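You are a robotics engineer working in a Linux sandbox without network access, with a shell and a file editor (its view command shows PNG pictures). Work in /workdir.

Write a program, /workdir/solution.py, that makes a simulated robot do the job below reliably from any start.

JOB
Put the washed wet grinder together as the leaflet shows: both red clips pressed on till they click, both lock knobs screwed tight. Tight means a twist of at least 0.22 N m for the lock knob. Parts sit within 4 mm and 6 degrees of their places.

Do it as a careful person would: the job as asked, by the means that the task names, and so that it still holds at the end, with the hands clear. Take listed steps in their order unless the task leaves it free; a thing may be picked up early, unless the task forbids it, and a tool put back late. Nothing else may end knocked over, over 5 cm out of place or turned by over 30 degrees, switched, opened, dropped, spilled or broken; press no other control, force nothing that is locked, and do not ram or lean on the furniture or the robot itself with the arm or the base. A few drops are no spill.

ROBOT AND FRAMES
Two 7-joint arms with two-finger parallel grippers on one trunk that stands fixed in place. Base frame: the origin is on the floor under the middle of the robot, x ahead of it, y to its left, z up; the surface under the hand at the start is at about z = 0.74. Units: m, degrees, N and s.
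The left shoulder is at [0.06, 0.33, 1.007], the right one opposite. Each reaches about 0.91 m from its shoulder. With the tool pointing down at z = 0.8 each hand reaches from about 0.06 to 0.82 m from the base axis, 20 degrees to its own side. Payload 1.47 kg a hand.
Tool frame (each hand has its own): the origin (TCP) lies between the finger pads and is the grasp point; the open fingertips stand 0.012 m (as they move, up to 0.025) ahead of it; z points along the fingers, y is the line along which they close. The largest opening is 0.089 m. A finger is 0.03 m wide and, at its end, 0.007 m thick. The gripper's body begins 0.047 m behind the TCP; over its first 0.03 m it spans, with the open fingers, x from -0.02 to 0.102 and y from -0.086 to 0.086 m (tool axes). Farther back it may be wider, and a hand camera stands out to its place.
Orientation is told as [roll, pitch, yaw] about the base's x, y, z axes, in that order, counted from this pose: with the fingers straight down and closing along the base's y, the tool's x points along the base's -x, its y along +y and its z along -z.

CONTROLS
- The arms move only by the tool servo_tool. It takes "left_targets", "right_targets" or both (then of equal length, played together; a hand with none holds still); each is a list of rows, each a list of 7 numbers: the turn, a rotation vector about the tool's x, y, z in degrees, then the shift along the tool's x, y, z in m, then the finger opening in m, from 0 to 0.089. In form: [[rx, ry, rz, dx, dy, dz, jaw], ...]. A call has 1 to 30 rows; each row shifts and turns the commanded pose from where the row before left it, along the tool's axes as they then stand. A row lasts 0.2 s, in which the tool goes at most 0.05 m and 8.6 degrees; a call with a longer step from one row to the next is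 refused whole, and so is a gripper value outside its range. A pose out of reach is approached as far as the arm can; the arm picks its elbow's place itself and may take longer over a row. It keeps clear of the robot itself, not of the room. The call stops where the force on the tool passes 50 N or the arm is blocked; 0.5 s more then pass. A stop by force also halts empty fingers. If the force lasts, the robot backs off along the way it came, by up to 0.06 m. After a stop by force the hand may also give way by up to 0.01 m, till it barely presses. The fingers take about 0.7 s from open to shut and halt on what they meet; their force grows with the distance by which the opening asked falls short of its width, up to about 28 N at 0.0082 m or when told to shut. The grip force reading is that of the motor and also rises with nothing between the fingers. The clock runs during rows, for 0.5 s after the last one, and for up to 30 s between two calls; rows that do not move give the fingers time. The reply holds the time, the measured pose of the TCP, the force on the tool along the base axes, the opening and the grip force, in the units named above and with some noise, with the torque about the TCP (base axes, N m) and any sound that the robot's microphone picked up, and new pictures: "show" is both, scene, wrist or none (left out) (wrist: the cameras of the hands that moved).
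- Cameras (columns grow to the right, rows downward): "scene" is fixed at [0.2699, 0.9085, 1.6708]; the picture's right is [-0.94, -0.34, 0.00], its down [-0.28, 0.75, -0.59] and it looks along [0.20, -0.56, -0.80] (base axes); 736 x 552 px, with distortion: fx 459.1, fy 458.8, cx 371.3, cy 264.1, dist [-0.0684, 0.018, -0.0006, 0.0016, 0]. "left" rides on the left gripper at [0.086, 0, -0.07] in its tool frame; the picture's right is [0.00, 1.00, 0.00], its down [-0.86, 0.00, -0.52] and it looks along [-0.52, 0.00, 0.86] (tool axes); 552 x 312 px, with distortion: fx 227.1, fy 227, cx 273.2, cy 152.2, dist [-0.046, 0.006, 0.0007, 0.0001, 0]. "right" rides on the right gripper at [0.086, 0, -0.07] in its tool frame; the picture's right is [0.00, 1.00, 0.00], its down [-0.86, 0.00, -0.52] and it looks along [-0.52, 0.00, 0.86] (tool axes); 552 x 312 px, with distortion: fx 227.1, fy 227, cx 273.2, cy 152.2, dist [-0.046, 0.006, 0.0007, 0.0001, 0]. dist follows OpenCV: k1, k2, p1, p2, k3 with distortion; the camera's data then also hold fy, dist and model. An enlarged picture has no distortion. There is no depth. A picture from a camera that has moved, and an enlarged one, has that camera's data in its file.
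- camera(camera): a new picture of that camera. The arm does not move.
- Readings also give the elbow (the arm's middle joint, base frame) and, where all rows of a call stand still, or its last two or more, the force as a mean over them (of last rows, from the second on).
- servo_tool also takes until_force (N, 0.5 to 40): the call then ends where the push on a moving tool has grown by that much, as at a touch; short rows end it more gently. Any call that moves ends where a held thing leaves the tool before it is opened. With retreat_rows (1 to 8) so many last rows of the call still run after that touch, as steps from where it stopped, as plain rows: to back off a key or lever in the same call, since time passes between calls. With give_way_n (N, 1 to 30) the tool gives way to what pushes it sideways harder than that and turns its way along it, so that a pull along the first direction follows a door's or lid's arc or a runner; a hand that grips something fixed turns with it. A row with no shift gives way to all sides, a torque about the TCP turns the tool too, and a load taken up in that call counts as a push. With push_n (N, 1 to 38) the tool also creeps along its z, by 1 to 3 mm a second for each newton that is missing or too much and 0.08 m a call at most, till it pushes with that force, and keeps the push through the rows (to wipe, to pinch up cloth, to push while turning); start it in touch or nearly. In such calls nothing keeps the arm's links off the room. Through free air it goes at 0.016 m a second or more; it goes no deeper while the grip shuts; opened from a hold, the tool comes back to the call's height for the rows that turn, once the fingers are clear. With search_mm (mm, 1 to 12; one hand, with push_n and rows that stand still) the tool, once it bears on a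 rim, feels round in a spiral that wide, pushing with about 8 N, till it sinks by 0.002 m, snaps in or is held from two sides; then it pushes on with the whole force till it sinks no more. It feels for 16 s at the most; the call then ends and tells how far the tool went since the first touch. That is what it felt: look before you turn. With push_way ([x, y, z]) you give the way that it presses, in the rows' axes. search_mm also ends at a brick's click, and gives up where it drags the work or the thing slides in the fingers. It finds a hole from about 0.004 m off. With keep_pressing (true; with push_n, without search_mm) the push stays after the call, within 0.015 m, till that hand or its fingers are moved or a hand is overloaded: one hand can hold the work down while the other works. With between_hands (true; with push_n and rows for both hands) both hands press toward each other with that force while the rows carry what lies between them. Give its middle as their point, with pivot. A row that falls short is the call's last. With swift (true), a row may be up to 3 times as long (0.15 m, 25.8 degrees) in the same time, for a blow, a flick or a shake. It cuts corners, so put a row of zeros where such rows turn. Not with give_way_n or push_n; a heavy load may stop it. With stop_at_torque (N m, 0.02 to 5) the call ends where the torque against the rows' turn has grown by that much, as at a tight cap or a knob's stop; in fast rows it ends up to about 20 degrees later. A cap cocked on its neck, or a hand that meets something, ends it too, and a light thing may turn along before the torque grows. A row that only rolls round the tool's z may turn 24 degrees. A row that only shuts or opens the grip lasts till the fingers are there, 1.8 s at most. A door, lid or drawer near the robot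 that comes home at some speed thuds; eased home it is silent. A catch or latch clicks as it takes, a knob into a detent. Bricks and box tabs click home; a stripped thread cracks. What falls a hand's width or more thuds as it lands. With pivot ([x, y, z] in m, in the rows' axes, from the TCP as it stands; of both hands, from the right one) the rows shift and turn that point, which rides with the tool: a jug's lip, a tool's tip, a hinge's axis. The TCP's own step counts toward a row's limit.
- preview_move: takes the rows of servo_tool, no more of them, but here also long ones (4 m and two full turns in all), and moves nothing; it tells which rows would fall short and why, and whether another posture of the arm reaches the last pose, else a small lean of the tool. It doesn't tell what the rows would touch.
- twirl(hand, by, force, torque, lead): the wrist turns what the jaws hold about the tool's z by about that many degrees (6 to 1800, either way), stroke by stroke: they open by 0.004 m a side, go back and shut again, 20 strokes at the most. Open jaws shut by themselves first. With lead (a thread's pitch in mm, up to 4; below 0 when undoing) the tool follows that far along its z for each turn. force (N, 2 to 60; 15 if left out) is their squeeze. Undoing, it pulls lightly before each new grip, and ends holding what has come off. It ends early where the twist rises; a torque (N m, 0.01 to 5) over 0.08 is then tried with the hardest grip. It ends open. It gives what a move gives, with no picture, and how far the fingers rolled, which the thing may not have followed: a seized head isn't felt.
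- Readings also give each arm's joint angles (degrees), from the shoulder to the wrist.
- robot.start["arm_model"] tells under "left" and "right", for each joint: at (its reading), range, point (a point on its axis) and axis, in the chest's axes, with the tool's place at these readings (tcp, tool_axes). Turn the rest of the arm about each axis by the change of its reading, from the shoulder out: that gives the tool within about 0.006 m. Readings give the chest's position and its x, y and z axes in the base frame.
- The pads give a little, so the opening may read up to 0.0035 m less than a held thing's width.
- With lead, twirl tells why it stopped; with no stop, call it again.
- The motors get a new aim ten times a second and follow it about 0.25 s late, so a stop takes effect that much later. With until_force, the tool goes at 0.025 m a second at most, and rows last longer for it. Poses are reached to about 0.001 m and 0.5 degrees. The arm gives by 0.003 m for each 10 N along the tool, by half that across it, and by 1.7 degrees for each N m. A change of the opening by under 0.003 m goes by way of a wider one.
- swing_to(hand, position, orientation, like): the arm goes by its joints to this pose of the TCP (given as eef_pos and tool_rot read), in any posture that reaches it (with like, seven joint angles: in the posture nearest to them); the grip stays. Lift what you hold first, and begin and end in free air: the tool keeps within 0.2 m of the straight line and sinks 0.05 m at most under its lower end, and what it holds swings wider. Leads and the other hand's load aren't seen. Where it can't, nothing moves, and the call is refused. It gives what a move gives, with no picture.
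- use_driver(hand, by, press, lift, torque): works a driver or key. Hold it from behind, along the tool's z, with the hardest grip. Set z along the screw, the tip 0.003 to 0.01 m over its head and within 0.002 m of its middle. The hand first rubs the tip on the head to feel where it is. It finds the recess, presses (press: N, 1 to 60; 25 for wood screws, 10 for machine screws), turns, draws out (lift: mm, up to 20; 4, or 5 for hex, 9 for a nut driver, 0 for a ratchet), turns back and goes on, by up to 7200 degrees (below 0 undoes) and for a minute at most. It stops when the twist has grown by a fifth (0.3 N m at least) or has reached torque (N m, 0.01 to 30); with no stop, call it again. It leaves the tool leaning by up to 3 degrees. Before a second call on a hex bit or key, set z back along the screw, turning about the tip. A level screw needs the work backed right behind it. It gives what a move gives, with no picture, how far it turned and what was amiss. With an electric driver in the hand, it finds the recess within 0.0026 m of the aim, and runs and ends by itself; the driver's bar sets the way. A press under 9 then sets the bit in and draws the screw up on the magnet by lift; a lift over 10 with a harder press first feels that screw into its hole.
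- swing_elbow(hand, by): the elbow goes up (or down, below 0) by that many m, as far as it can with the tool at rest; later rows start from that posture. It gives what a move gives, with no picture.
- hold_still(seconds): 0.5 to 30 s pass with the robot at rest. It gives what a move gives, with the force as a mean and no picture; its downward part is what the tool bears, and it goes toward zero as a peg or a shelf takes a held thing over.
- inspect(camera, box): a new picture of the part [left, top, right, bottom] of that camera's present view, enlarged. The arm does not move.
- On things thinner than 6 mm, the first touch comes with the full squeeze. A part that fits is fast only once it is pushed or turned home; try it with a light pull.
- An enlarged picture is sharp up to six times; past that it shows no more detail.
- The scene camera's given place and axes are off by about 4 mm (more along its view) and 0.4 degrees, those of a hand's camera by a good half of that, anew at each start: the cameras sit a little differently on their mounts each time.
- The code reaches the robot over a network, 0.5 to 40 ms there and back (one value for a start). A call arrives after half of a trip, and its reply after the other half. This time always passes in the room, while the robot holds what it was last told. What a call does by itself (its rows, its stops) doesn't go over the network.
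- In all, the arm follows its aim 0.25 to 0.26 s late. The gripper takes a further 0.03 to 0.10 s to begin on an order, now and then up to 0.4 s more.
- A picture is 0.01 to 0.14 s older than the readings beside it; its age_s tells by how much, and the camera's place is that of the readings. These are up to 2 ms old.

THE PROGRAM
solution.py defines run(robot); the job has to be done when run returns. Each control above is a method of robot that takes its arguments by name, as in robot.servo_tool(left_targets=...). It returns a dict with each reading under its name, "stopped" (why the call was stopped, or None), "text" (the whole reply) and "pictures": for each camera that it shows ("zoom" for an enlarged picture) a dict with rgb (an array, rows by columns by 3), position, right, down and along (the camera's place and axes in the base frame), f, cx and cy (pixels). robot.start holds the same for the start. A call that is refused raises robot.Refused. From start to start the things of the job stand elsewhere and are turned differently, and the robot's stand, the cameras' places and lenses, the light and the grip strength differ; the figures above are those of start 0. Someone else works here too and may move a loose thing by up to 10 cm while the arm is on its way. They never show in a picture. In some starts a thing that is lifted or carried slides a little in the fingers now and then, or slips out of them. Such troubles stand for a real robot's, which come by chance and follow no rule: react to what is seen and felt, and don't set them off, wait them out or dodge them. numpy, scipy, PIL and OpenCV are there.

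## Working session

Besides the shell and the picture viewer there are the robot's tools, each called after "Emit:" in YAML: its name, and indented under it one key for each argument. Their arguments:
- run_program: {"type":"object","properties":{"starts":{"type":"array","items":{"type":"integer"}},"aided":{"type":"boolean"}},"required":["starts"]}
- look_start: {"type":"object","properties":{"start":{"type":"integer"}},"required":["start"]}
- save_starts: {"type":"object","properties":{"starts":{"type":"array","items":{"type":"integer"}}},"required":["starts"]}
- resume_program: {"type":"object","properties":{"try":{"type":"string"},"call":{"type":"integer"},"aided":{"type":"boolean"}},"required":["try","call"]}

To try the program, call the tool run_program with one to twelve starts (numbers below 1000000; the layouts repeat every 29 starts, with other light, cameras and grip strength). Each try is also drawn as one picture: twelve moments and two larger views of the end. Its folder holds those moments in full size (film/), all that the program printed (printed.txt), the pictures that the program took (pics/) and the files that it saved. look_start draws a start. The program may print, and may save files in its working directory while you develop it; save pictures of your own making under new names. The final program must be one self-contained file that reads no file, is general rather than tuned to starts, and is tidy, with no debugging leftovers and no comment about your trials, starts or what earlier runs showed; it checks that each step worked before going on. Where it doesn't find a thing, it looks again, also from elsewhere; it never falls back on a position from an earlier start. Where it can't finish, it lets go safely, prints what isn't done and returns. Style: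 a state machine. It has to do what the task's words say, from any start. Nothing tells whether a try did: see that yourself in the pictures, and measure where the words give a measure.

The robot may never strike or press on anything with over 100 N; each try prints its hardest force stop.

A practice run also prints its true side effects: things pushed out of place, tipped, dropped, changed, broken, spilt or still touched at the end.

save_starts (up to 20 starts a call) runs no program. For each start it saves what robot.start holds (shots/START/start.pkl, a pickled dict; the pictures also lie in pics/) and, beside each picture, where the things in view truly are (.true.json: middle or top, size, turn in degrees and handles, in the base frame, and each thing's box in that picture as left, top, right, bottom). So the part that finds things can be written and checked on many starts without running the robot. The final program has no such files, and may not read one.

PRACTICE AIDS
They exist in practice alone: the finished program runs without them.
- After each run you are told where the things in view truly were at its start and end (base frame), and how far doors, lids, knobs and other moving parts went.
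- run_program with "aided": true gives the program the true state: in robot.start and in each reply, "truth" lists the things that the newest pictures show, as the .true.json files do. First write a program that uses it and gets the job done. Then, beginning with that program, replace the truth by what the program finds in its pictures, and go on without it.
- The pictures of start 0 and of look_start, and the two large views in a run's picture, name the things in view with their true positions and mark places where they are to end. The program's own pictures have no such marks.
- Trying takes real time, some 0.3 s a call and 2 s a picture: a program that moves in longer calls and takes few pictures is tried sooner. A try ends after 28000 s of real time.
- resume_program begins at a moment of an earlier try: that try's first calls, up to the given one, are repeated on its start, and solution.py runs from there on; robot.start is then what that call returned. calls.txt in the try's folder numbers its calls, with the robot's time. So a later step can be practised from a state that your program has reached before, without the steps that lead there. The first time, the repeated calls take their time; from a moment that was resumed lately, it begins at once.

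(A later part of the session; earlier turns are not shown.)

```bash
cd /workdir; cat src/c_vision.py
```

```text
# ---------------------------------------------------------------- pictures

NEAREST = 0.16
UPRIGHT = (np.eye(4),)


class View:
    """A picture with its camera; the mount's correction is shared by all views of that camera."""

    def __init__(self, picture, mount):
        self.rgb = picture["rgb"]
        self.height, self.width = self.rgb.shape[:2]
        self.focal = float(picture["f"]), float(picture.get("fy", picture["f"]))
        self.centre = float(picture["cx"]), float(picture["cy"])
        self.lens = [float(value) for value in picture.get("dist", [0.0] * 5)]
        axes = np.c_[picture["right"], picture["down"], picture["along"]]
        self.stated = pose(picture["position"], Rotation.from_matrix(axes).as_matrix())
        self.mount = mount
        self.screens = []
        self.smoothed, self.fields = {}, {}

    @property
    def frame(self):
        return self.stated @ self.mount

    @property
    def eye(self):
        return self.frame[:3, 3]

    def pixel_size(self, point):
        return max(apply(inverse(self.frame), point)[2], 0.02) / self.focal[0]

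    def pixels(self, x, y, z):
        z = np.maximum(z, 1e-3)
        x, y = x / z, y / z
        if any(self.lens):
            k1, k2, p1, p2, k3 = self.lens
            r2 = np.minimum(x * x + y * y, 4.0)
            gain = 1 + r2 * (k1 + r2 * (k2 + r2 * k3)) + 2 * (p1 * y + p2 * x)
            x, y = x * gain + p2 * r2, y * gain + p1 * r2
        return x * self.focal[0] + self.centre[0], y * self.focal[1] + self.centre[1]

    def project(self, points):
        return np.stack(self.pixels(*np.moveaxis(apply(inverse(self.frame), points), -1, 0)), -1).clip(-9e3, 9e3)

    def ahead(self, points):
        return points[(points - self.eye) @ self.frame[:3, 2] > 0.01]

    def inside(self, pixels, border=2.0):
        return ((pixels >= border) & (pixels <= [self.width - 1 - border, self.height - 1 - border])).all(-1)

    def screened(self, points, screens=()):
        """Which points are hidden by the fingers or by other things."""
        hidden = np.zeros(len(points), bool)
        for shape, frame in itertools.chain(self.screens, screens):
            back = inverse(frame)
            hidden |= shape.hides(apply(back, points), apply(back, self.eye))
        return hidden

    def silhouette(self, placed):
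        """The pixels that (shape, frame) pairs cover."""
        mask = np.zeros((self.height, self.width), np.uint8)
        for shape, frame in placed:
            for corners in shape.corners:
                points = self.ahead(apply(frame, corners))
                if len(points) > 2:
                    hull = cv2.convexHull(np.round(8 * self.project(points)).astype(np.int32))
                    cv2.fillConvexPoly(mask, hull, 1, shift=3)
        return mask

    def image(self, blur):
        if blur not in self.smoothed:
            self.smoothed[blur] = cv2.GaussianBlur(self.rgb.astype(np.float32), (0, 0), blur)
        return self.smoothed[blur]

    def edge_field(self, scale):
        """The edges' directions (as doubled angles), spread over about `scale` pixels."""
        scale = 2 ** max(0, round(math.log2(scale)))
        if scale not in self.fields:
            image = np.log(self.image(0.5 * scale) + 20)
            across, down = (cv2.Sobel(image, cv2.CV_32F, *order) * scale / 8 for order in ((1, 0), (0, 1)))
            field = np.dstack([(across ** 2 - down ** 2).mean(2), (2 * across * down).mean(2)])
            field /= np.linalg.norm(field, axis=2, keepdims=True) + 0.035 ** 2
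            self.fields[scale] = cv2.GaussianBlur(field, (0, 0), 0.6 * scale)
        return self.fields[scale]

    def edge_offsets(self, pixels, normals, contrast, reach):
        """Offset along each normal to the likeliest edge within about `reach` pixels, and its strength."""
        scale = 2 ** max(0, round(math.log2(reach / 3)))
        step = 0.5 * scale
        offsets = np.arange(-math.ceil(2.5 * reach / step) - 2, math.ceil(2.5 * reach / step) + 3) * step
        along = np.c_[-normals[:, 1], normals[:, 0]] * scale
        line = pixels[:, None] + offsets[None, :, None] * normals[:, None]
        profile = sum(lookup(self.image(0.7 * scale), line + k * along[:, None]) for k in (-1.5, 0, 1.5)) / 3
        change = profile[:, 2:] - profile[:, :-2]
        slope = np.linalg.norm(change, axis=2) * (change.sum(2) * contrast[:, None] >= 0)
        level = cv2.blur(profile.mean(2), (7, 1))[:, 2:-2]
        left, middle, right = slope[:, :-2], slope[:, 1:-1], slope[:, 2:]
        strength = middle / (1.0 + 0.02 * level)
        merit = ((middle >= left) & (middle > right)) * strength / (strength + 3) * np.exp(
            -0.5 * (offsets[2:-2] / reach) ** 2)
        best = np.arange(len(pixels)), merit.argmax(1)
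        bend = np.minimum(left[best] - 2 * middle[best] + right[best], -1e-6)
        fine = np.clip(0.5 * (left[best] - right[best]) / bend, -0.5, 0.5)
        return offsets[2:-2][best[1]] + fine * step, strength[best] * (merit[best] > 0)


def lookup(image, pixels, border=cv2.BORDER_REPLICATE):
    return cv2.remap(image, pixels.astype(np.float32), None, cv2.INTER_LINEAR, borderMode=border)


class Match:
    """The visible edges of a placed shape in one view."""

    def __init__(self, view, shape, frame, screens=(), whole=False):
        self.view, self.shape = view, shape
        self.index = index = shape.seen_edges(apply(inverse(frame), view.eye))
        if not whole:
            points = apply(frame, shape.point[index])
            keep = view.inside(view.project(points), 4)
            self.index = index[keep][~view.screened(points[keep], screens)]
        self.share = len(self.index) / max(len(index), 1)
        self.move(frame)

    def move(self, frame):
        self.points = apply(frame, self.shape.point[self.index])
        self.pixels = self.view.project(self.points)
        ahead = self.points + 0.2 * MM * self.shape.tangent[self.index] @ frame[:3, :3].T
        along = unit(self.view.project(ahead) - self.pixels)
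        self.normals = np.c_[-along[:, 1], along[:, 0]]
        self.grain = self.view.pixel_size(self.points.mean(0) if len(self.index) else frame[:3, 3])

    def equations(self, reach):
        """For each sample: the offset to the picture's edge, its weight, and how it follows a shift of the point."""
        reach = max(1.2, reach / self.grain)
        offset, strength = self.view.edge_offsets(self.pixels, self.normals, self.shape.contrast[self.index], reach)
        weight = np.clip((strength - 0.6) / 2.0, 0, 1) / (1 + (offset / (0.7 * reach)) ** 2) ** 2
        gradient = np.stack([((self.view.project(self.points + step) - self.pixels) * self.normals).sum(1)
                             for step in np.eye(3) * 1e-5], 1) / 1e-5
        return offset, weight / (0.7 ** 2 + (0.35 * MM / self.grain) ** 2), gradient

    def agreement(self, field, columns, rows):
        """How well the picture's edges run like the shape's, for each row of places of the samples."""
        x, y = self.normals.T
        seen = cv2.remap(field, columns.astype(np.float32, copy=False), rows.astype(np.float32, copy=False),
                         cv2.INTER_LINEAR)
        return seen.reshape(len(seen), -1) @ np.float32([x * x - y * y, 2 * x * y]).T.ravel() / len(x)

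    def quality(self):
        if len(self.index) < 8:
            return 0.0
        return float(self.agreement(self.view.edge_field(0.5 * MM / self.grain), *self.pixels.T[:, None])[0])


def spread(x, y, z, about_x, about_y, about_z):
    """How unsure a pose is: mm along and degrees about three axes."""
    return np.r_[np.array([x, y, z]) * MM, np.radians([about_x, about_y, about_z])] + 1e-7


def fit(shape, start, views, unsure, reach, screens=(), about=None, mount_unsure=None):
    """Move a shape from `start` till its edges lie on the pictures'; `unsure` is told in the frame `about`.

    With `mount_unsure`, the camera's mount is corrected along the way."""
    about = pose(start[:3, 3]) if about is None else about
    prior = 1 / np.r_[unsure, spread(0, 0, 0, 0, 0, 0) if mount_unsure is None else mount_unsure] ** 2
    mount, mount_start = views[0].mount, views[0].mount.copy()
    state, frame = np.zeros(12), start
    for count, width in enumerate(np.r_[np.geomspace(reach, 0.35 * MM, 8), 0.35 * MM]):
        if count % 3 == 0:
            matches = [match for view in views if len((match := Match(view, shape, frame, screens)).index) > 3]
        normal, pull = np.diag(prior), -prior * state
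        for match in matches:
            match.move(frame)
            offset, weight, gradient = match.equations(width)
            rows = np.hstack([sign * np.c_[gradient @ at[:3, :3], cross(match.points - at[:3, 3], gradient) @ at[:3, :3]]
                              for sign, at in ((1, about @ shift(*state[:3])), (-1, match.view.frame))])
            normal, pull = normal + rows.T @ (rows * weight[:, None]), pull + rows.T @ (weight * offset)
        state += np.linalg.solve(normal, pull)
        frame = about @ pose(state[:3], rotation(state[3:6])) @ inverse(about) @ start
        if mount_unsure is not None:
            mount[:] = mount_start @ pose(state[6:9], rotation(state[9:]))
    return frame


def grid(half, step):
    """Level offsets within a square."""
    line = np.arange(-math.ceil(half / step), math.ceil(half / step) + 1) * step
    return np.stack(np.meshgrid(line, line, [0.0], indexing="ij"), -1)[:, :, 0]


def sweep_edges(view, shape, frames, offsets, step, covered):
    """For each frame, the offset at which the shape's edges agree best with the picture: (score, frame), best first."""
    field = view.edge_field(step / view.pixel_size(frames[0][:3, 3])) * (1 - covered)[..., None]
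    shifts = np.ascontiguousarray((offsets @ view.frame[:3, :3]).T[..., None], np.float32)
    found = []
    for frame in frames:
        match = Match(view, shape, frame, whole=True)
        match.index = match.index[np.linspace(0, len(match.index) - 1, 40).astype(int)]
        match.move(frame)
        local = np.ascontiguousarray(apply(inverse(view.frame), match.points).T[:, None], np.float32)
        scores = match.agreement(field, *view.pixels(*(local + shifts)))
        found.append((float(scores.max()), shift(*offsets[scores.argmax()]) @ frame))
    return sorted(found, key=lambda item: -item[0])


def tints(colours):
    logs = np.log(np.asarray(colours, np.float32) + 8)
    return np.stack([logs.mean(-1), logs[..., 0] - logs[..., 1], logs[..., 2] - logs[..., 1]], -1)


def tint_misfit(view, kind, frame, covered):
    """How far the colour within the part's outline is from its own, in units of the usual scatter."""
    outline = view.silhouette([(kind.bulk if kind in (DRUM, LID) else kind.look, frame)])
    width = max(1, round(2 * MM / view.pixel_size(frame[:3, 3])))
    inner, near, far = (change(outline, np.ones((2 * steps * width + 1,) * 2, np.uint8))
                        for change, steps in ((cv2.erode, 1), (cv2.dilate, 2), (cv2.dilate, 9)))
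    inner, around = inner > covered, (far > near) > covered
    if inner.sum() < 3 or around.sum() < 3:
        return 9.0
    seen = tints(np.percentile(view.rgb[inner], 75 if kind is BUSH else 50, 0)) - tints(np.median(view.rgb[around], 0))
    colourful = np.linalg.norm(kind.tint[1:])
    return float(np.linalg.norm((seen - kind.tint) / [0.25, *[0.06 + 0.25 * colourful] * 2]))


def blobs(view, kind, centre, half, covered, count):
    """Places near the centre, at its height, that stand out from their surroundings in the part's colour."""
    places = centre + grid(half, 2.5 * MM)
    pixels = view.project(places)
    free = lookup(1 - covered, pixels, cv2.BORDER_CONSTANT).astype(np.float32)
    free *= places[..., 0] > NEAREST
    colours = lookup(view.image(0.7), pixels)
    colours = tints(cv2.dilate(colours, np.ones((3, 3))) if kind.tint[0] > 0 else colours) * free[..., None]
    size = min(kind.radius, 0.05) / (2.5 * MM)
    weight = cv2.GaussianBlur(free, (0, 0), 0.4 * size)
    colours = cv2.GaussianBlur(colours, (0, 0), 0.4 * size) / (weight[..., None] + 1e-3) * np.float32([1, 3, 3])
    way, merits = unit(kind.tint * [1, 3, 3]), []
    for step in np.round(circle(1.5 * size * (1.5 if kind is CRADLE else 1), count=8)).astype(int):
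        contrast = colours - np.roll(colours, step, (0, 1))
        along = contrast @ way
        merit = along - 0.6 * np.linalg.norm(contrast - along[..., None] * way, axis=2)
        merits.append(np.where(np.roll(weight, step, (0, 1)) > 0.3, merit, 0.3 * (kind.tint * [1, 3, 3]) @ way))
    merit = np.sort(merits, 0)[1:4].mean(0) * (free > 0.5)
    peaks = (merit == cv2.dilate(merit, np.ones((2 * int(size) + 1,) * 2))) & (merit > 0.12 * (kind.tint * [1, 3, 3]) @ way)
    return places[peaks][np.argsort(-merit[peaks])[:count]]


class Sighting:
    """A guess at a part's pose, fitted to a view and marked by how well the view bears it out."""

    def __init__(self, view, kind, frame, reach, screens):
        self.view, self.kind = view, kind
        pivot = pose(apply(frame, kind.middle))
        self.frame = fit(kind.look, frame, [view], spread(8, 8, 0, 0, 0, 10), reach, screens, pivot)
        match = Match(view, kind.look, self.frame, screens)
        self.share, self.quality = match.share, match.quality()
        self.misfit = tint_misfit(view, kind, self.frame, view.silhouette(screens + view.screens))
        self.score = self.quality - 0.1 * max(0.0, self.misfit - 1.5) - 0.5 * max(0.0, 0.8 - self.share)


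def turned(kind, place, angles, rest=UPRIGHT[0]):
    """Poses of a part with its middle over the place, which is on the surface that it rests on."""
    middle = apply(rest, kind.middle) * [1, 1, 0]
    return [shift(*place) @ turn("z", angle) @ shift(*-middle) @ rest for angle in angles]


def distinct(found, count):
    """The best of the (score, frame) pairs that are turned well apart."""
    kept = []
    for score, frame in found:
        if score > max(0.12, 0.6 * found[0][0]) and all(angle_between(frame, other) > 25 for other in kept):
            kept.append(frame)
    return kept[:count]


def sight_near(view, kind, place, half, screens, rests=UPRIGHT):
    """The likeliest poses of a part that rests within `half` of the place."""
    covered = view.silhouette(screens + view.screens)
    step = max(2 * MM, kind.radius / 20, half / 8)
    angles = np.arange(0, kind.period or 1, 1.3 * math.degrees(step / kind.radius))
    frames = [frame for rest in rests
              for frame in turned(kind, place, angles if rest[2, 2] ** 2 > 0.9 else np.arange(0, 360, 12), rest)]
    found = sweep_edges(view, kind.look, frames, grid(half, step).reshape(-1, 3), step, covered)
    return best_first([Sighting(view, kind, frame, step, screens) for frame in distinct(found, 2 + len(rests))])


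def sightings(view, kind, centre, half, screens, rests=UPRIGHT):
    """The likeliest poses of parts of a kind that rest within `half` of the centre, at the centre's height."""
    covered = view.silhouette(screens + view.screens)
    if kind in SMALL:
        height = UP * min(kind.middle[2], 0.02)
        return best_first([sighting for place in blobs(view, kind, centre + height, half, covered, kind.count + 4)
                           for sighting in sight_near(view, kind, place - height, max(0.008, 0.4 * kind.radius),
                                                      screens, rests)[:1]])
    step = 10 * MM
    offsets = grid(half, step).reshape(-1, 3)
    offsets = offsets[view.inside(view.project(centre + offsets), -20) & (centre[0] + offsets[:, 0] > NEAREST)]
    angles = np.arange(-130, -50, 4) if kind is LEAFLET else np.arange(0, kind.period or 1, 15 if kind is BASE else 8)
    found = []
    for frame in distinct(sweep_edges(view, kind.look, turned(kind, centre, angles), offsets, step, covered), 2):
        frames = [frame @ turn("z", angle) for angle in (np.arange(-12, 13, 2) if kind.period else [0])]
        frame = sweep_edges(view, kind.look, frames, grid(0.02, 4 * MM).reshape(-1, 3), 4 * MM, covered)[0][1]
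        found.append(Sighting(view, kind, frame, 4 * MM, screens))
    return best_first(found)


def best_first(found):
    return sorted(found, key=lambda sighting: -sighting.score)
```

```bash
cd /workdir; cat src/d_arm.py; cat src/f_steps.py
```

```text
# ---------------------------------------------------------------- the arms

WIDE = 0.089
CAMERA = pose((0.0856, 0, -0.07), np.array([[0, 1, 0], [-0.8558, 0, -0.5173], [-0.5173, 0, 0.8558]]).T)


class Halted(Exception):
    """A move ended early."""


class Hand:
    """One arm: its readings, its kinematics and its moves."""

    def __init__(self, rig, side):
        self.rig, self.side = rig, side
        start = rig.robot.start
        model = start["arm_model"][side]
        chest = pose(start["chest position"], np.array(start["chest axes"]).T)
        self.home = np.radians(model["at"])
        self.limits = np.radians(model["range"])
        self.pivots = apply(chest, model["point"])
        self.axes = unit(np.array(model["axis"]) @ chest[:3, :3].T)
        self.crosses = np.array([np.cross(np.eye(3), axis) for axis in self.axes])
        self.rest = chest @ pose(model["tcp"], Rotation.from_matrix(np.array(model["tool_axes"]).T).as_matrix())
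        self.shoulder = self.pivots[1]
        self.mount = np.eye(4)
        self.jaw = WIDE
        self.bias = np.zeros(3)
        self.load = None
        self.calibrated = False
        self.park = tool_pose((0.36, math.copysign(0.44, self.shoulder[1]), TABLE + 0.36), 180)
        self.command = np.eye(4)
        self.lens = self.as_view(start["pictures"][side])
        self.command = self.tool

    # readings

    def reading(self, name):
        return self.rig.reply[f"{self.side}_{name}"]

    @property
    def tool(self):
        roll, pitch, yaw = self.reading("tool_rot")
        return tool_pose(self.reading("eef_pos") + self.bias, yaw, pitch, roll)

    @property
    def joints(self):
        return np.radians(self.reading("joint angles"))

    @property
    def width(self):
        return self.reading("grip_width")

    @property
    def force(self):
        return np.array(self.reading("contact_force"))

    # kinematics

    def chain(self, joints):
        """The joints' pivots and axes, and the tool's pose."""
        change = (joints - self.home)[:, None, None]
        turns = np.eye(3) + np.sin(change) * self.crosses + (1 - np.cos(change)) * self.crosses @ self.crosses
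        axes, offset = np.eye(3), np.zeros(3)
        pivots, directions = np.zeros((7, 3)), np.zeros((7, 3))
        for i in range(7):
            pivots[i], directions[i] = axes @ self.pivots[i] + offset, axes @ self.axes[i]
            axes = axes @ turns[i]
            offset = pivots[i] - axes @ self.pivots[i]
        return pivots, directions, pose(offset, axes) @ self.rest

    def solve(self, goal, joints, level_elbow=False):
        """The joint angles for a tool pose that are nearest to those given, or None."""
        joints = joints.copy()
        for count in range(30):
            pivots, axes, tool = self.chain(joints)
            error = np.r_[goal[:3, 3] - tool[:3, 3], 0.25 * cv2.Rodrigues(goal[:3, :3] @ tool[:3, :3].T)[0][:, 0]]
            jacobian = np.c_[cross(axes, tool[:3, 3] - pivots), 0.25 * axes].T
            back = jacobian.T @ np.linalg.inv(jacobian @ jacobian.T + 1e-4 * np.eye(6))
            untwist = -joints[2] * np.eye(7)[2] * (level_elbow and count < 15)
            swivel = untwist - back @ (jacobian @ untwist)
            if np.linalg.norm(error) < 1e-3 and np.abs(swivel).max() < 0.02:
                free = (joints[:6] > self.limits[:6, 0] + 0.1) & (joints[:6] < self.limits[:6, 1] - 0.1)
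                return joints if free.all() and np.linalg.norm(pivots[5] - self.shoulder) < 0.645 else None
            step = back @ error + swivel
            joints += step * min(1.0, 0.5 / np.abs(step).max())
        return None

    def posture(self, goal):
        """Joint angles for a tool pose with the elbow up, or None."""
        x, y, z = goal[:3, 3] - 0.247 * goal[:3, 2] - self.shoulder
        if math.hypot(x, y, z) > 0.73:
            return None
        joints = np.array([math.atan2(y, x) * self.axes[0, 2], 0.3, 0.0, 1.2, 0.0, 0.9, 0.0])
        _, axes, tool = self.chain(joints)
        joints[6] = math.atan2(cross(tool[:3, 0], goal[:3, 0]) @ axes[6], tool[:3, 0] @ goal[:3, 0])
        joints = self.solve(goal, joints, level_elbow=True)
        if joints is None:
            return None
        joints[6] = wrap(joints[6], 2 * np.pi)
        return joints if abs(joints[6]) < math.radians(160) else None

    def links(self, joints):
        """Points along the middle of the arm, from the elbow to the gripper."""
        pivots, axes, tool = self.chain(joints)
        knee = apply(tool, [0, 0, -0.247])
        lines = [(pivots[2], pivots[3], 2), (pivots[3], pivots[5], 10), (pivots[5], knee, 3),
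                 (knee, apply(tool, [0, 0, -0.19]), 3), (pivots[5] - 0.03 * axes[5], pivots[5] + 0.03 * axes[5], 2)]
        return np.concatenate([np.linspace(a, b, count) for a, b, count in lines])

    def outline(self, joints):
        """Like links, with the gripper and its camera."""
        gripper = [[0, 0, -0.12], [0, 0.035, -0.05], [0, -0.035, -0.05], [0, 0, -0.02], [0.055, 0, -0.09]]
        return np.r_[self.links(joints), apply(self.chain(joints)[2], gripper)]

    def sweep(self, goal, goal_joints, bulge=0.0):
        """Poses from the present one to the goal, round the shoulder, the wrist turning the way its range allows."""
        ends = []
        for frame, joints in ((self.tool, self.joints), (goal, goal_joints)):
            x, y, z = frame[:3, 3] - self.shoulder
            yaw, pitch, roll = Rotation.from_matrix(frame[:3, :3] @ TOOL_DOWN).as_euler("ZYX", degrees=True)
            pivots = self.chain(joints)[0]
            forearm = pivots[5] - pivots[3]
            spin = math.degrees(math.atan2(forearm[1], forearm[0]) + joints[6] * self.axes[6, 2]) + 180
            ends.append(np.array([math.hypot(x, y), math.atan2(y, x), z, spin + wrap(yaw - spin), pitch, roll]))
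        first, change = ends[0], ends[1] - ends[0]
        length = math.hypot(change[0], (first[0] + change[0] / 2) * change[1], change[2], 2 * bulge)
        poses = []
        for share in np.linspace(0, 1, 2 + int(max(length / 0.02, np.abs(change[3:]).sum() / 10))):
            radius, bearing, z, *angles = first + share * change
            radius += bulge * math.sin(math.pi * share)
            poses.append(tool_pose(self.shoulder + [radius * math.cos(bearing), radius * math.sin(bearing), z], *angles))
        return poses

    # moves

    def servo(self, rows, **options):
        """Play rows. The joints land a little beside the commanded pose, so that pose is tracked by a running mean."""
        rows = [[float(value) for value in row] for row in rows]
        reply = self.rig.call("servo_tool", **{f"{self.side}_targets": rows}, **options)
        for row in rows:
            self.command = self.command @ pose(row[3:6], rotation(np.radians(row[:3])))
        if reply["stopped"] or distance(self.command, self.tool) > 3 * MM or angle_between(self.command, self.tool) > 1:
            self.command = self.tool
        elif np.any(np.array(rows)[:, :6]):
            self.command = between(self.command, self.tool, 0.3)
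        return reply

    def use(self, control, **arguments):
        reply = self.rig.call(control, hand=self.side, **arguments)
        self.command = self.tool
        return reply

    def rows_along(self, poses, pace, spin=8.0):
        """Rows through the poses from the present one; `pace` is the longest step, eased at both ends."""
        poses = [self.command] + list(poses)
        costs = [max(distance(a, b) / pace, angle_between(a, b) / spin, 1e-6) for a, b in zip(poses, poses[1:])]
        marks = np.r_[0, np.cumsum(costs)]
        steps = np.ones(max(1, math.ceil(marks[-1])))
        if pace > 0.012 and len(steps) > 1:
            steps = np.r_[0.5, np.ones(max(0, math.ceil(marks[-1] - 1.25))), 0.55, 0.2]
        rows, last = [], poses[0]
        for mark in np.cumsum(steps) / steps.sum() * marks[-1]:
            i = min(int(np.searchsorted(marks, mark)), len(poses) - 1)
            here = between(poses[i - 1], poses[i], (mark - marks[i - 1]) / costs[i - 1])
            step, last = inverse(last) @ here, here
            rows.append([*np.degrees(rotation_vector(step)), *step[:3, 3], self.jaw])
        return rows

    def follow(self, poses, pace=0.045, spin=8.0, **options):
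        """Go through the poses; tells why the move ended early, or None."""
        rows = self.rows_along(poses, pace, spin)
        for first in range(0, len(rows), 30):
            stopped = self.servo(rows[first:first + 30], **options)["stopped"]
            if stopped:
                return stopped
        return None

    def go(self, poses, pace=0.045, spin=8.0, **options):
        stopped = self.follow(poses, pace, spin, **options)
        if stopped:
            raise Halted(stopped)

    def wait(self, rows=2):
        """Stand still; the force is then a mean."""
        self.servo([[0] * 6 + [self.jaw]] * rows)

    def raise_elbow(self):
        level = self.posture(self.tool)
        if level is None or self.chain(level)[0][3, 2] - self.chain(self.joints)[0][3, 2] > 0.02:
            self.use("swing_elbow", by=0.15)

    def set_jaw(self, opening):
        self.jaw = float(np.clip(opening, 0, WIDE))
        return self.servo([[0] * 6 + [self.jaw]])

    # the camera

    def aim(self, point, range_, yaw, pitch):
        """The tool pose from which the camera looks straight at the point."""
        frame = tool_pose((0, 0, 0), yaw, pitch)
        return shift(*(point - apply(frame @ CAMERA, [0, 0, range_]))) @ frame

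    def as_view(self, picture):
        view = View(picture, self.mount)
        view.tool = view.stated @ inverse(CAMERA)
        change = view.tool[:3, 3] - self.tool[:3, 3]
        self.bias, self.command = self.bias + change, shift(*change) @ self.command
        view.screens = [(finger_shape(self.width, 1.2), view.tool)]
        return view

    def picture(self):
        return self.as_view(self.rig.call("camera", camera=self.side)["pictures"][self.side])

    def close_up(self, points):
        """An enlarged picture of the points, or None if they are out of view."""
        lens = self.lens
        local = apply(inverse(self.tool @ CAMERA @ self.mount), points)
        pixels = np.stack(lens.pixels(*local[local[:, 2] > 0.02].T), -1)
        if not len(pixels):
            return None
        size = np.array([lens.width, lens.height])
        low, high = np.clip(pixels.min(0), 0, size), np.clip(pixels.max(0), 0, size)
        if (high - low).min() < 3:
            return None
        half = size / 2 * np.clip(((high - low) / size).max(), 1 / 6, 1)
        centre = np.clip((low + high) / 2, half, size - half)
        box = [int(value) for value in np.round(np.r_[centre - half, centre + half])]
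        return self.as_view(self.rig.call("inspect", camera=self.side, box=box)["pictures"]["zoom"])


class Rig:
    """The robot, with its latest readings."""

    def __init__(self, robot):
        self.robot, self.reply = robot, robot.start
        self.hands = self.left, self.right = Hand(self, "left"), Hand(self, "right")

    def other(self, hand):
        return self.right if hand is self.left else self.left

    def call(self, control, **arguments):
        reply = getattr(self.robot, control)(**arguments)
        self.reply = {**self.reply, **reply}
        return reply


# ---------------------------------------------------------------- the leaflet's steps

class Step:
    """A part's seat: `seats` are poses in the frame of the `support`; it slides on over the last `entry` mm."""

    def __init__(self, kind, support, seats, entry, pitches=PITCHES):
        self.kind, self.support, self.seats, self.entry, self.pitches = kind, support, seats, entry * MM, pitches


def at(x, y, z):
    return shift(x * MM, y * MM, z * MM)


def both_sides(frame):
    return [frame, turn("z", 180) @ frame]


STEPS = (
    Step(COUPLER, BASE, [at(0, 0, 85)], 13),
    Step(DRUM, BASE, [at(0, 0, 87)], 14),
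    Step(BUSH, DRUM, [at(0, 0, 27)], 42),
    Step(CRADLE, DRUM, [at(0, 0, 33)], 31),
    Step(STONE, CRADLE, both_sides(at(49, 0, -6)), 44),
    Step(CLIP, CRADLE, both_sides(at(79.25, 0, 46)), 16),
    Step(WIPER, CRADLE, both_sides(at(0, 60, 7.4)), 27),
    Step(LID, DRUM, [at(0, 0, 106)], 45),
    Step(ARM, BASE, [at(0, 0, TOWER_TOP)], 26),
    Step(KNOB, BASE, [at(STUD_X, y, 235) for y in (-STUD_Y, STUD_Y)], 13, PITCHES[:1]),
)
```

```bash
cd /workdir; cat src/e_bench.py src/g_eyes.py
```

```text
# ---------------------------------------------------------------- room to move

LINK_RADIUS = 0.06
SIDE_ROOM = 0.565


class Bench:
    """What stands on the worktop, and the ways round it."""

    def __init__(self, rig):
        self.rig = rig
        self.things = [Thing(PEDESTAL, shift(*hand.shoulder[:2], TABLE)) for hand in rig.hands]

    def all(self, kind):
        return [thing for thing in self.things if thing.kind is kind]

    def one(self, kind):
        return self.all(kind)[0]

    def screens(self, *skip):
        return [(thing.kind.bulk, thing.frame) for thing in self.things if thing not in skip]

    def gap(self, points, skip=(), cap=0.04):
        """The least distance from the points to any thing, or to the side of the work space."""
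        low, high = points.min(0), points.max(0)
        side = min([-SIDE_ROOM] + [thing.middle[1] - 0.15 for thing in self.things])
        gaps = [cap, low[1] - side]
        for thing in self.things:
            middle, size = thing.middle, np.linalg.norm(thing.kind.high - thing.kind.middle) + cap
            if thing not in skip and (low < middle + size).all() and (high > middle - size).all():
                gaps.append(thing.gap(points, cap))
        return min(gaps)

    def arm_fits(self, hand, joints, other_joints):
        """Whether the arm's links keep off the things and the other arm."""
        links = hand.links(joints)
        apart = np.linalg.norm(hand.outline(joints)[:, None] - self.rig.other(hand).outline(other_joints), axis=2)
        skip = self.all(PEDESTAL) + [hand.load]
        return (apart.min() > 2 * LINK_RADIUS + 0.02 and links[:, 0].min() > -0.2
                and self.gap(links, skip, 0.1) > LINK_RADIUS)

    def body(self, hand):
        """Points on the hand and on what it holds, in the tool's frame."""
        parts = list(hand_points(round(hand.width / MM)))
        if hand.load:
            parts.append(apply(hand.load.in_hand, hand.load.kind.bulk.point))
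        return np.concatenate(parts)

    def arch(self, hand, poses, margin):
        """The poses, lifted like a taut string over what stands in the way, and over any loose part wherever it is."""
        body = self.body(hand)
        loose = [thing for thing in self.things if thing.kind in HANDLES and not thing.fitted and thing is not hand.load]
        floor = max([TABLE] + [thing.top for thing in loose]) + 0.015
        heights = []
        for frame in poses:
            points = apply(frame, body)
            least = max(0.0, floor - points[:, 2].min())
            lift = next((lift for lift in np.arange(least, 0.45, 0.012)
                         if self.gap(points + lift * UP, [hand.load]) >= margin), None)
            if lift is None:
                return None
            heights.append(frame[2, 3] + lift)
        lifted = [height > frame[2, 3] for height, frame in zip(heights, poses)]
        heights = [max([heights[i]] + [heights[k] for k in (i - 1, i + 1) if 0 <= k < len(poses) and lifted[k]])
                   for i in range(len(poses))]
        for i, k in itertools.combinations(range(len(poses)), 2):
            heights[i:k + 1] = np.maximum(heights[i:k + 1], np.linspace(heights[i], heights[k], k + 1 - i))
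        return [raised(frame, height - frame[2, 3]) for height, frame in zip(heights, poses)] + [poses[-1]]

    def passable(self, hand, poses):
        joints, other_joints = hand.joints, self.rig.other(hand).joints
        for count, frame in enumerate(poses):
            joints = hand.solve(frame, joints)
            if joints is None or abs(joints[6]) > max(math.radians(171), abs(hand.joints[6])):
                return False
            if count > 1 and not self.arm_fits(hand, joints, other_joints):
                return False
        return True

    def route(self, hand, goal):
        """A clear way for the hand to the goal, or None."""
        goal_joints = hand.posture(goal)
        if goal_joints is None:
            return None
        for margin, bulge in itertools.product((0.03, 0.014), (0.0, -0.08, 0.07, -0.16)):
            poses = self.arch(hand, hand.sweep(goal, goal_joints, bulge), margin)
            if poses and self.passable(hand, poses):
                return poses
        return None

    def travel(self, hand, goal):
        """Take the hand to the goal; tells whether there was a way."""
        if distance(hand.tool, goal) < 2 * MM and angle_between(hand.tool, goal) < 1:
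            return True
        hand.raise_elbow()
        poses = self.route(hand, goal)
        if poses:
            hand.go(poses, 0.035 if hand.load else 0.048, 7.0 if hand.load else 8.4)
        return bool(poses)

    def make_way(self, hand):
        """Park the hand that isn't about to work."""
        other = self.rig.other(hand)
        if not self.travel(other, other.park):
            raise Halted(f"the {other.side} hand has no way to its resting place")


# ---------------------------------------------------------------- grips

class Handle:
    """Where a part is gripped (mm, its own frame): the fingers shut across `width` at `centres`.

    They reach down to `lowest`; `yaws` are the ways the tool may face."""

    def __init__(self, width, centres, lowest, yaws):
        self.width, self.centres, self.lowest, self.yaws = width * MM, np.array(centres) * MM, lowest * MM, yaws

    def grips(self, pitch):
        """Poses of the tool in the part's frame."""
        grips = []
        for centre, yaw in itertools.product(self.centres, self.yaws):
            frame = tool_pose(centre, yaw, pitch)
            corners = apply(frame, [[x, 0, tip_reach(self.width)] for x in (-0.015, 0.015)])
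            grips.append(frame @ shift(z=(corners[:, 2].min() - self.lowest) / -frame[2, 2]))
        return grips


ANY_WAY = range(0, 360, 15)
HANDLES = {
    COUPLER: Handle(56, [(0, 0, 8)], 2.5, ANY_WAY),
    DRUM: Handle(12, [(0, 0, 48)], 33, ANY_WAY),
    BUSH: Handle(22, [(0, 0, 7)], 2.5, ANY_WAY),
    CRADLE: Handle(20, [(0, 0, 85)], 68, ANY_WAY),
    STONE: Handle(56, [(0, 0, 28)], 21.5, (0, 180)),
    CLIP: Handle(27, [(-3, 0, 10), (3, 0, 10)], 4.5, (0, 180)),
    WIPER: Handle(17.6, [(0, -3, 33)], 20, (90, 270)),
    LID: Handle(39, [(0, 0, 18)], 12, ANY_WAY),
    ARM: Handle(40, [(105, 0, 7), (80, 0, 7)], 2.5, (0, 180)),
    KNOB: Handle(32, [(0, 0, 14)], 6, ANY_WAY),
}
PITCHES = ((0,), (12, -12), (24, -24), (34, -34))
IMPOSSIBLE = math.inf


class Move:
    """One part taken by one hand from where it lies to a target pose."""

    def __init__(self, cost, hand, thing, grip, opening, target):
        self.cost, self.hand, self.thing, self.grip, self.opening, self.target = cost, hand, thing, grip, opening, target


class Planner:
    """Chooses hands, grips and places."""

    def __init__(self, bench):
        self.bench, self.rig = bench, bench.rig
        self.parked = {hand: hand.posture(hand.park) for hand in self.rig.hands}

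    def arm_cost(self, hand, tool, rise):
        cost = 0.0
        for frame in (tool, raised(tool, rise)):
            joints = hand.posture(frame)
            if joints is None or not self.bench.arm_fits(hand, joints, self.parked[self.rig.other(hand)]):
                return IMPOSSIBLE
            degrees = np.abs(np.degrees(joints))
            cost = max(cost, (max(0, degrees[6] - 120) / 30) ** 2 + (max(0, degrees[3] - 158) / 12) ** 2
                       + (max(0, 58 - degrees[3]) / 14) ** 2 + (max(0, degrees[4] - 50) / 30) ** 2)
        return cost

    def hand_cost(self, tool, openings, thing, frame):
        """The cost of how near the hand comes to things, with `thing` standing at `frame`."""
        tips, rest = (apply(tool, np.concatenate(points))
                      for points in zip(*(hand_points(round(opening / MM)) for opening in openings)))
        tips, rest = (np.r_[points, points + 0.018 * UP] for points in (tips, rest))
        tip_gap = self.bench.gap(tips, [thing], 0.012)
        rest_gap = min(self.bench.gap(rest, [thing], 0.02), Thing(thing.kind, frame).gap(apply(tool, PALM), 0.02),
                       rest[:, 2].min() - TABLE)
        if tip_gap < 1.2 * MM or rest_gap < 3.5 * MM or tips[:, 2].min() < TABLE + 1.5 * MM:
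            return IMPOSSIBLE
        return (max(0, 0.01 - tip_gap) / 0.005) ** 2 + (max(0, 0.016 - rest_gap) / 0.007) ** 2

    def pick_cost(self, hand, thing, grip):
        """The cost of taking the thing with this grip, and the best opening."""
        tool, width = thing.frame @ grip, HANDLES[thing.kind].width
        cost = self.arm_cost(hand, tool, 0.12)
        if cost == IMPOSSIBLE:
            return cost, None
        return min((cost + extra + self.hand_cost(tool, (width, width + spare), thing, thing.frame), width + spare)
                   for spare, extra in ((0.018, 0.0), (0.009, 0.6)))

    def put_cost(self, hand, thing, grip, target, rise):
        tool, width = target @ grip, HANDLES[thing.kind].width
        cost = self.arm_cost(hand, tool, rise)
        return cost if cost == IMPOSSIBLE else cost + self.hand_cost(tool, (width, width + RELEASE), thing, target)

    def best_move(self, hands, thing, targets, rise, pitches=PITCHES):
        """The best way to take the thing to any of the target poses, or None."""
        best = Move(IMPOSSIBLE, *[None] * 5)
        for tier, group in enumerate(pitches):
            for hand, pitch in itertools.product(hands, group):
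                start = 0.8 * tier + 0.5 * (hand is self.rig.right)
                if start >= best.cost:
                    continue
                picks = [(*self.pick_cost(hand, thing, grip), grip) for grip in HANDLES[thing.kind].grips(pitch)]
                puts = {}
                for cost, opening, grip in sorted(picks, key=lambda pick: pick[0]):
                    for target in targets:
                        if start + cost < best.cost:
                            key = tuple(np.round(target @ grip, 3).flat)
                            if key not in puts:
                                puts[key] = self.put_cost(hand, thing, grip, target, rise)
                            total = start + cost + puts[key] + angle_between(thing.frame, target) / 600
                            if total < best.cost:
                                best = Move(total, hand, thing, grip, opening, target)
        return best if best.hand else None

    def free_spots(self, thing):
        """Places among the parts with room round them, those in easy reach of both hands first."""
        spots = self.bench.area[np.linalg.norm(self.bench.area - thing.middle * [1, 1, 0] - TABLE * UP, axis=1) > 0.0]
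        ring = np.c_[circle(thing.kind.radius, count=12), np.full(12, 0.005)]
        ring = np.r_[ring, ring * [0.5, 0.5, 1], [[0, 0, 0.005]]]
        ranked = []
        for spot in spots:
            room = self.bench.gap(spot + ring, [thing], 0.07)
            strain = sum((np.linalg.norm((spot - hand.shoulder)[:2]) - 0.48) ** 2 for hand in self.rig.hands)
            if room > 0.02:
                ranked.append((30 * strain + 20 * (0.07 - room), spot))
        kept = []
        for _, spot in sorted(ranked, key=lambda item: item[0]):
            if all(np.linalg.norm(spot - other) > 0.05 for other in kept):
                kept.append(spot)
        return kept

    def relay(self, fitters, thing, targets, rise, pitches):
        """A move to a free spot from which the thing can be taken on to a target, or None."""
        kind, origin, best = thing.kind, thing.frame, None
        angles = range(0, kind.period, 45) if kind.period > 90 else [heading(origin)]
        for spot in self.free_spots(thing)[:8]:
            for staged in turned(kind, spot, angles):
                thing.frame = staged
                onward = self.best_move(fitters, thing, targets, rise, pitches[:2])
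                thing.frame = origin
                if onward and (best is None or onward.cost < best.cost):
                    move = self.best_move(self.rig.hands, thing, alike(kind, staged), 0.05)
                    if move and (best is None or move.cost + onward.cost < best.cost):
                        best, best.cost = move, move.cost + onward.cost
            if best:
                return best
        return None


RELEASE = 0.008


def alike(kind, frame):
    """The poses in which a part looks the same."""
    return [frame @ turn("z", angle) for angle in range(0, 360, kind.period or 15)]


# ---------------------------------------------------------------- finding and measuring

CUBE = np.array(list(itertools.product((-1, 1), repeat=3)))
SURE = 0.3


class Eyes:
    """Finds things and measures them with the cameras."""

    def __init__(self, bench):
        self.bench, self.rig = bench, bench.rig

    def zoom(self, hand, points, margin):
        return hand.close_up((np.asarray(points)[:, None] + margin * CUBE).reshape(-1, 3))

    def look_from(self, hand, point, range_, yaw, pitch):
        """Aim the camera at the point; tells whether the hand got there."""
        arrived = self.bench.travel(hand, hand.aim(point, range_, yaw, pitch))
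        if arrived:
            hand.wait(1)
        return arrived

    def calibrate(self, hand):
        """Measure the base from several sides, and with it how the camera sits on the hand."""
        base = self.bench.one(BASE)
        known = any(other.calibrated for other in self.rig.hands)
        drive, studs = apply(base.frame, [[0, 0, 0.09], [STUD_X * MM, 0, 0.235]])
        ring = apply(base.frame, np.c_[circle(108), np.full(48, 84)] * MM)
        pair = apply(base.frame, [[STUD_X * MM, y * MM, 0.235] for y in (-STUD_Y, STUD_Y)])
        self.bench.make_way(hand)
        hand.set_jaw(WIDE)
        views = []
        for point, range_, yaw, pitch in ((drive, 0.3, 180, 31), (drive, 0.25, 270, 0), (drive, 0.2, 180, 0),
                                          (drive, 0.28, 20, 10), (studs, 0.2, 20, 10), (studs, 0.2, 180, 20)):
            if self.look_from(hand, point, range_, yaw, pitch):
                views += [self.zoom(hand, [drive], 0.012), self.zoom(hand, ring, 0)] if point is drive else [
                    self.zoom(hand, pair, 0.022)]
        views = [view for view in views if view]
        if len(views) < (3 if known else 6):
            return False
        screens = self.bench.screens(base)
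        unsure = spread(0.2, 0.2, 0.1, 0.02, 0.02, 0.05) if known else spread(6, 6, 0.5, 0.1, 0.1, 2)
        frame = base.frame
        for reach in (5 * MM, 1.5 * MM):
            frame = fit(BASE.look, frame, views, unsure, reach, screens, mount_unsure=spread(3, 3, 3, 0.4, 0.4, 0.4))
        self.rating = [Match(view, BASE.look, frame, screens).quality() for view in views]
        hand.calibrated = np.median(self.rating) > SURE
        if not hand.calibrated:
            hand.mount[:] = np.eye(4)
        elif not known:
            base.frame = frame
        return hand.calibrated

    def relocate(self, hand, thing):
        """Measure a loose thing anew; tells whether it is still about where it was."""
        hand.wait(1)
        kind, screens = thing.kind, self.bench.screens(thing)
        view = self.zoom(hand, apply(thing.frame, kind.box), 0.012)
        if view is None:
            return False
        best = Sighting(view, kind, thing.frame, 3 * MM, screens)
        if best.score < 0.55:
            place = np.r_[thing.middle[:2], TABLE]
            best = best_first([best] + sight_near(view, kind, place, 0.012, screens))[0]
        self.rating = best.score
        if best.score > SURE:
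            thing.frame = nearest_alike(kind, best.frame, thing.frame)
        return best.score > SURE

    def search_round(self, hand, thing):
        """Look for a thing that is no longer where it was."""
        kind, screens = thing.kind, self.bench.screens(thing)
        for guess in sightings(hand.picture(), kind, np.r_[thing.middle[:2], TABLE], 0.14, screens)[:3]:
            if guess.score > 0.15:
                moved = Thing(kind, guess.frame)
                self.bench.things[self.bench.things.index(thing)] = moved
                found = self.relocate(hand, moved)
                self.bench.things[self.bench.things.index(moved)] = thing
                if found:
                    thing.frame = moved.frame
                    return True
        return False

    def measure_grip(self, hand, thing):
        """Where the thing is in the shut hand while it still stands."""
        hand.wait(1)
        view = self.zoom(hand, apply(thing.frame, thing.kind.box), 0.006)
        screens = self.bench.screens(thing)
        thing.frame = fit(thing.kind.look, thing.frame, [view], spread(3, 3, 0.1, 0.1, 0.1, 5), 2.5 * MM, screens,
                          pose(thing.middle))
        thing.in_hand = inverse(view.tool) @ thing.frame
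        self.rating = Match(view, thing.kind.look, thing.frame, screens).quality()

    def measure_slide(self, hand):
        """Allow for any slide of the held thing, which goes downward and round the pads; gives the view used."""
        thing, shape = hand.load, hand.load.kind.look
        hand.wait(1)
        view = self.zoom(hand, apply(hand.tool @ thing.in_hand, thing.kind.box), 0.012)
        held, screens = view.tool @ thing.in_hand, self.bench.screens(thing)
        across = view.tool[:3, 1]
        pads = shift(*apply(view.tool, [0, 0, 0.01])) @ turn("z", math.degrees(math.atan2(-across[0], across[1])))
        rated = [(Match(view, shape, held, screens).quality() + 0.03, held)]
        for drop, tilt in ((0, 0), (5, 0), (10, 0), (2, 10), (2, -10)):
            start = pads @ shift(z=-drop * MM) @ turn("y", tilt) @ inverse(pads) @ held
            frame = fit(shape, start, [view], spread(0.7, 0.3, 4, 0.5, 5, 2), 3 * MM, screens, pads)
            rated.append((Match(view, shape, frame, screens).quality() - 0.02 * bool(drop), frame))
            if max(quality for quality, _ in rated) > 0.55:
                break
        self.rating = [quality for quality, _ in rated]
        thing.frame = max(rated, key=lambda item: item[0])[1]
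        self.slide = inverse(pads) @ thing.frame @ inverse(held) @ pads
        thing.in_hand = inverse(view.tool) @ thing.frame
        return view

    def measure_support(self, hand, support, views=()):
        """Measure anew what the next part is to sit on."""
        views = [*views, self.zoom(hand, apply(support.frame, support.kind.box), 0)]
        screens = self.bench.screens(support)
        unsure = {BASE: spread(0.1, 0.1, 0, 0, 0, 0), DRUM: spread(1.5, 1.5, 0.3, 0.1, 0.1, 0),
                  CRADLE: spread(1, 1, 0.3, 0.5, 0.5, 8)}[support.kind]
        frame = fit(support.kind.look, support.frame, views, unsure, 3 * MM, screens)
        self.rating = [Match(view, support.kind.look, frame, screens).quality() for view in views]
        if support.kind is not BASE:
            support.frame = frame

    def measure_fitted(self, hand, thing):
        hand.wait(1)
        view = self.zoom(hand, apply(thing.frame, thing.kind.box), 0.008)
        screens = self.bench.screens(thing)
        thing.frame = fit(thing.kind.look, thing.frame, [view], spread(1.5, 1.5, 1.5, 1.5, 1.5, 5), 2.5 * MM, screens,
                          pose(thing.middle))
        self.rating = Match(view, thing.kind.look, thing.frame, screens).quality()


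def nearest_alike(kind, frame, like):
    """Of the poses in which the part looks as at `frame`, the one turned most nearly as `like`."""
    twist = heading(inverse(frame) @ like)
    return frame @ turn("z", twist - wrap(twist, kind.period) if kind.period else twist)
```

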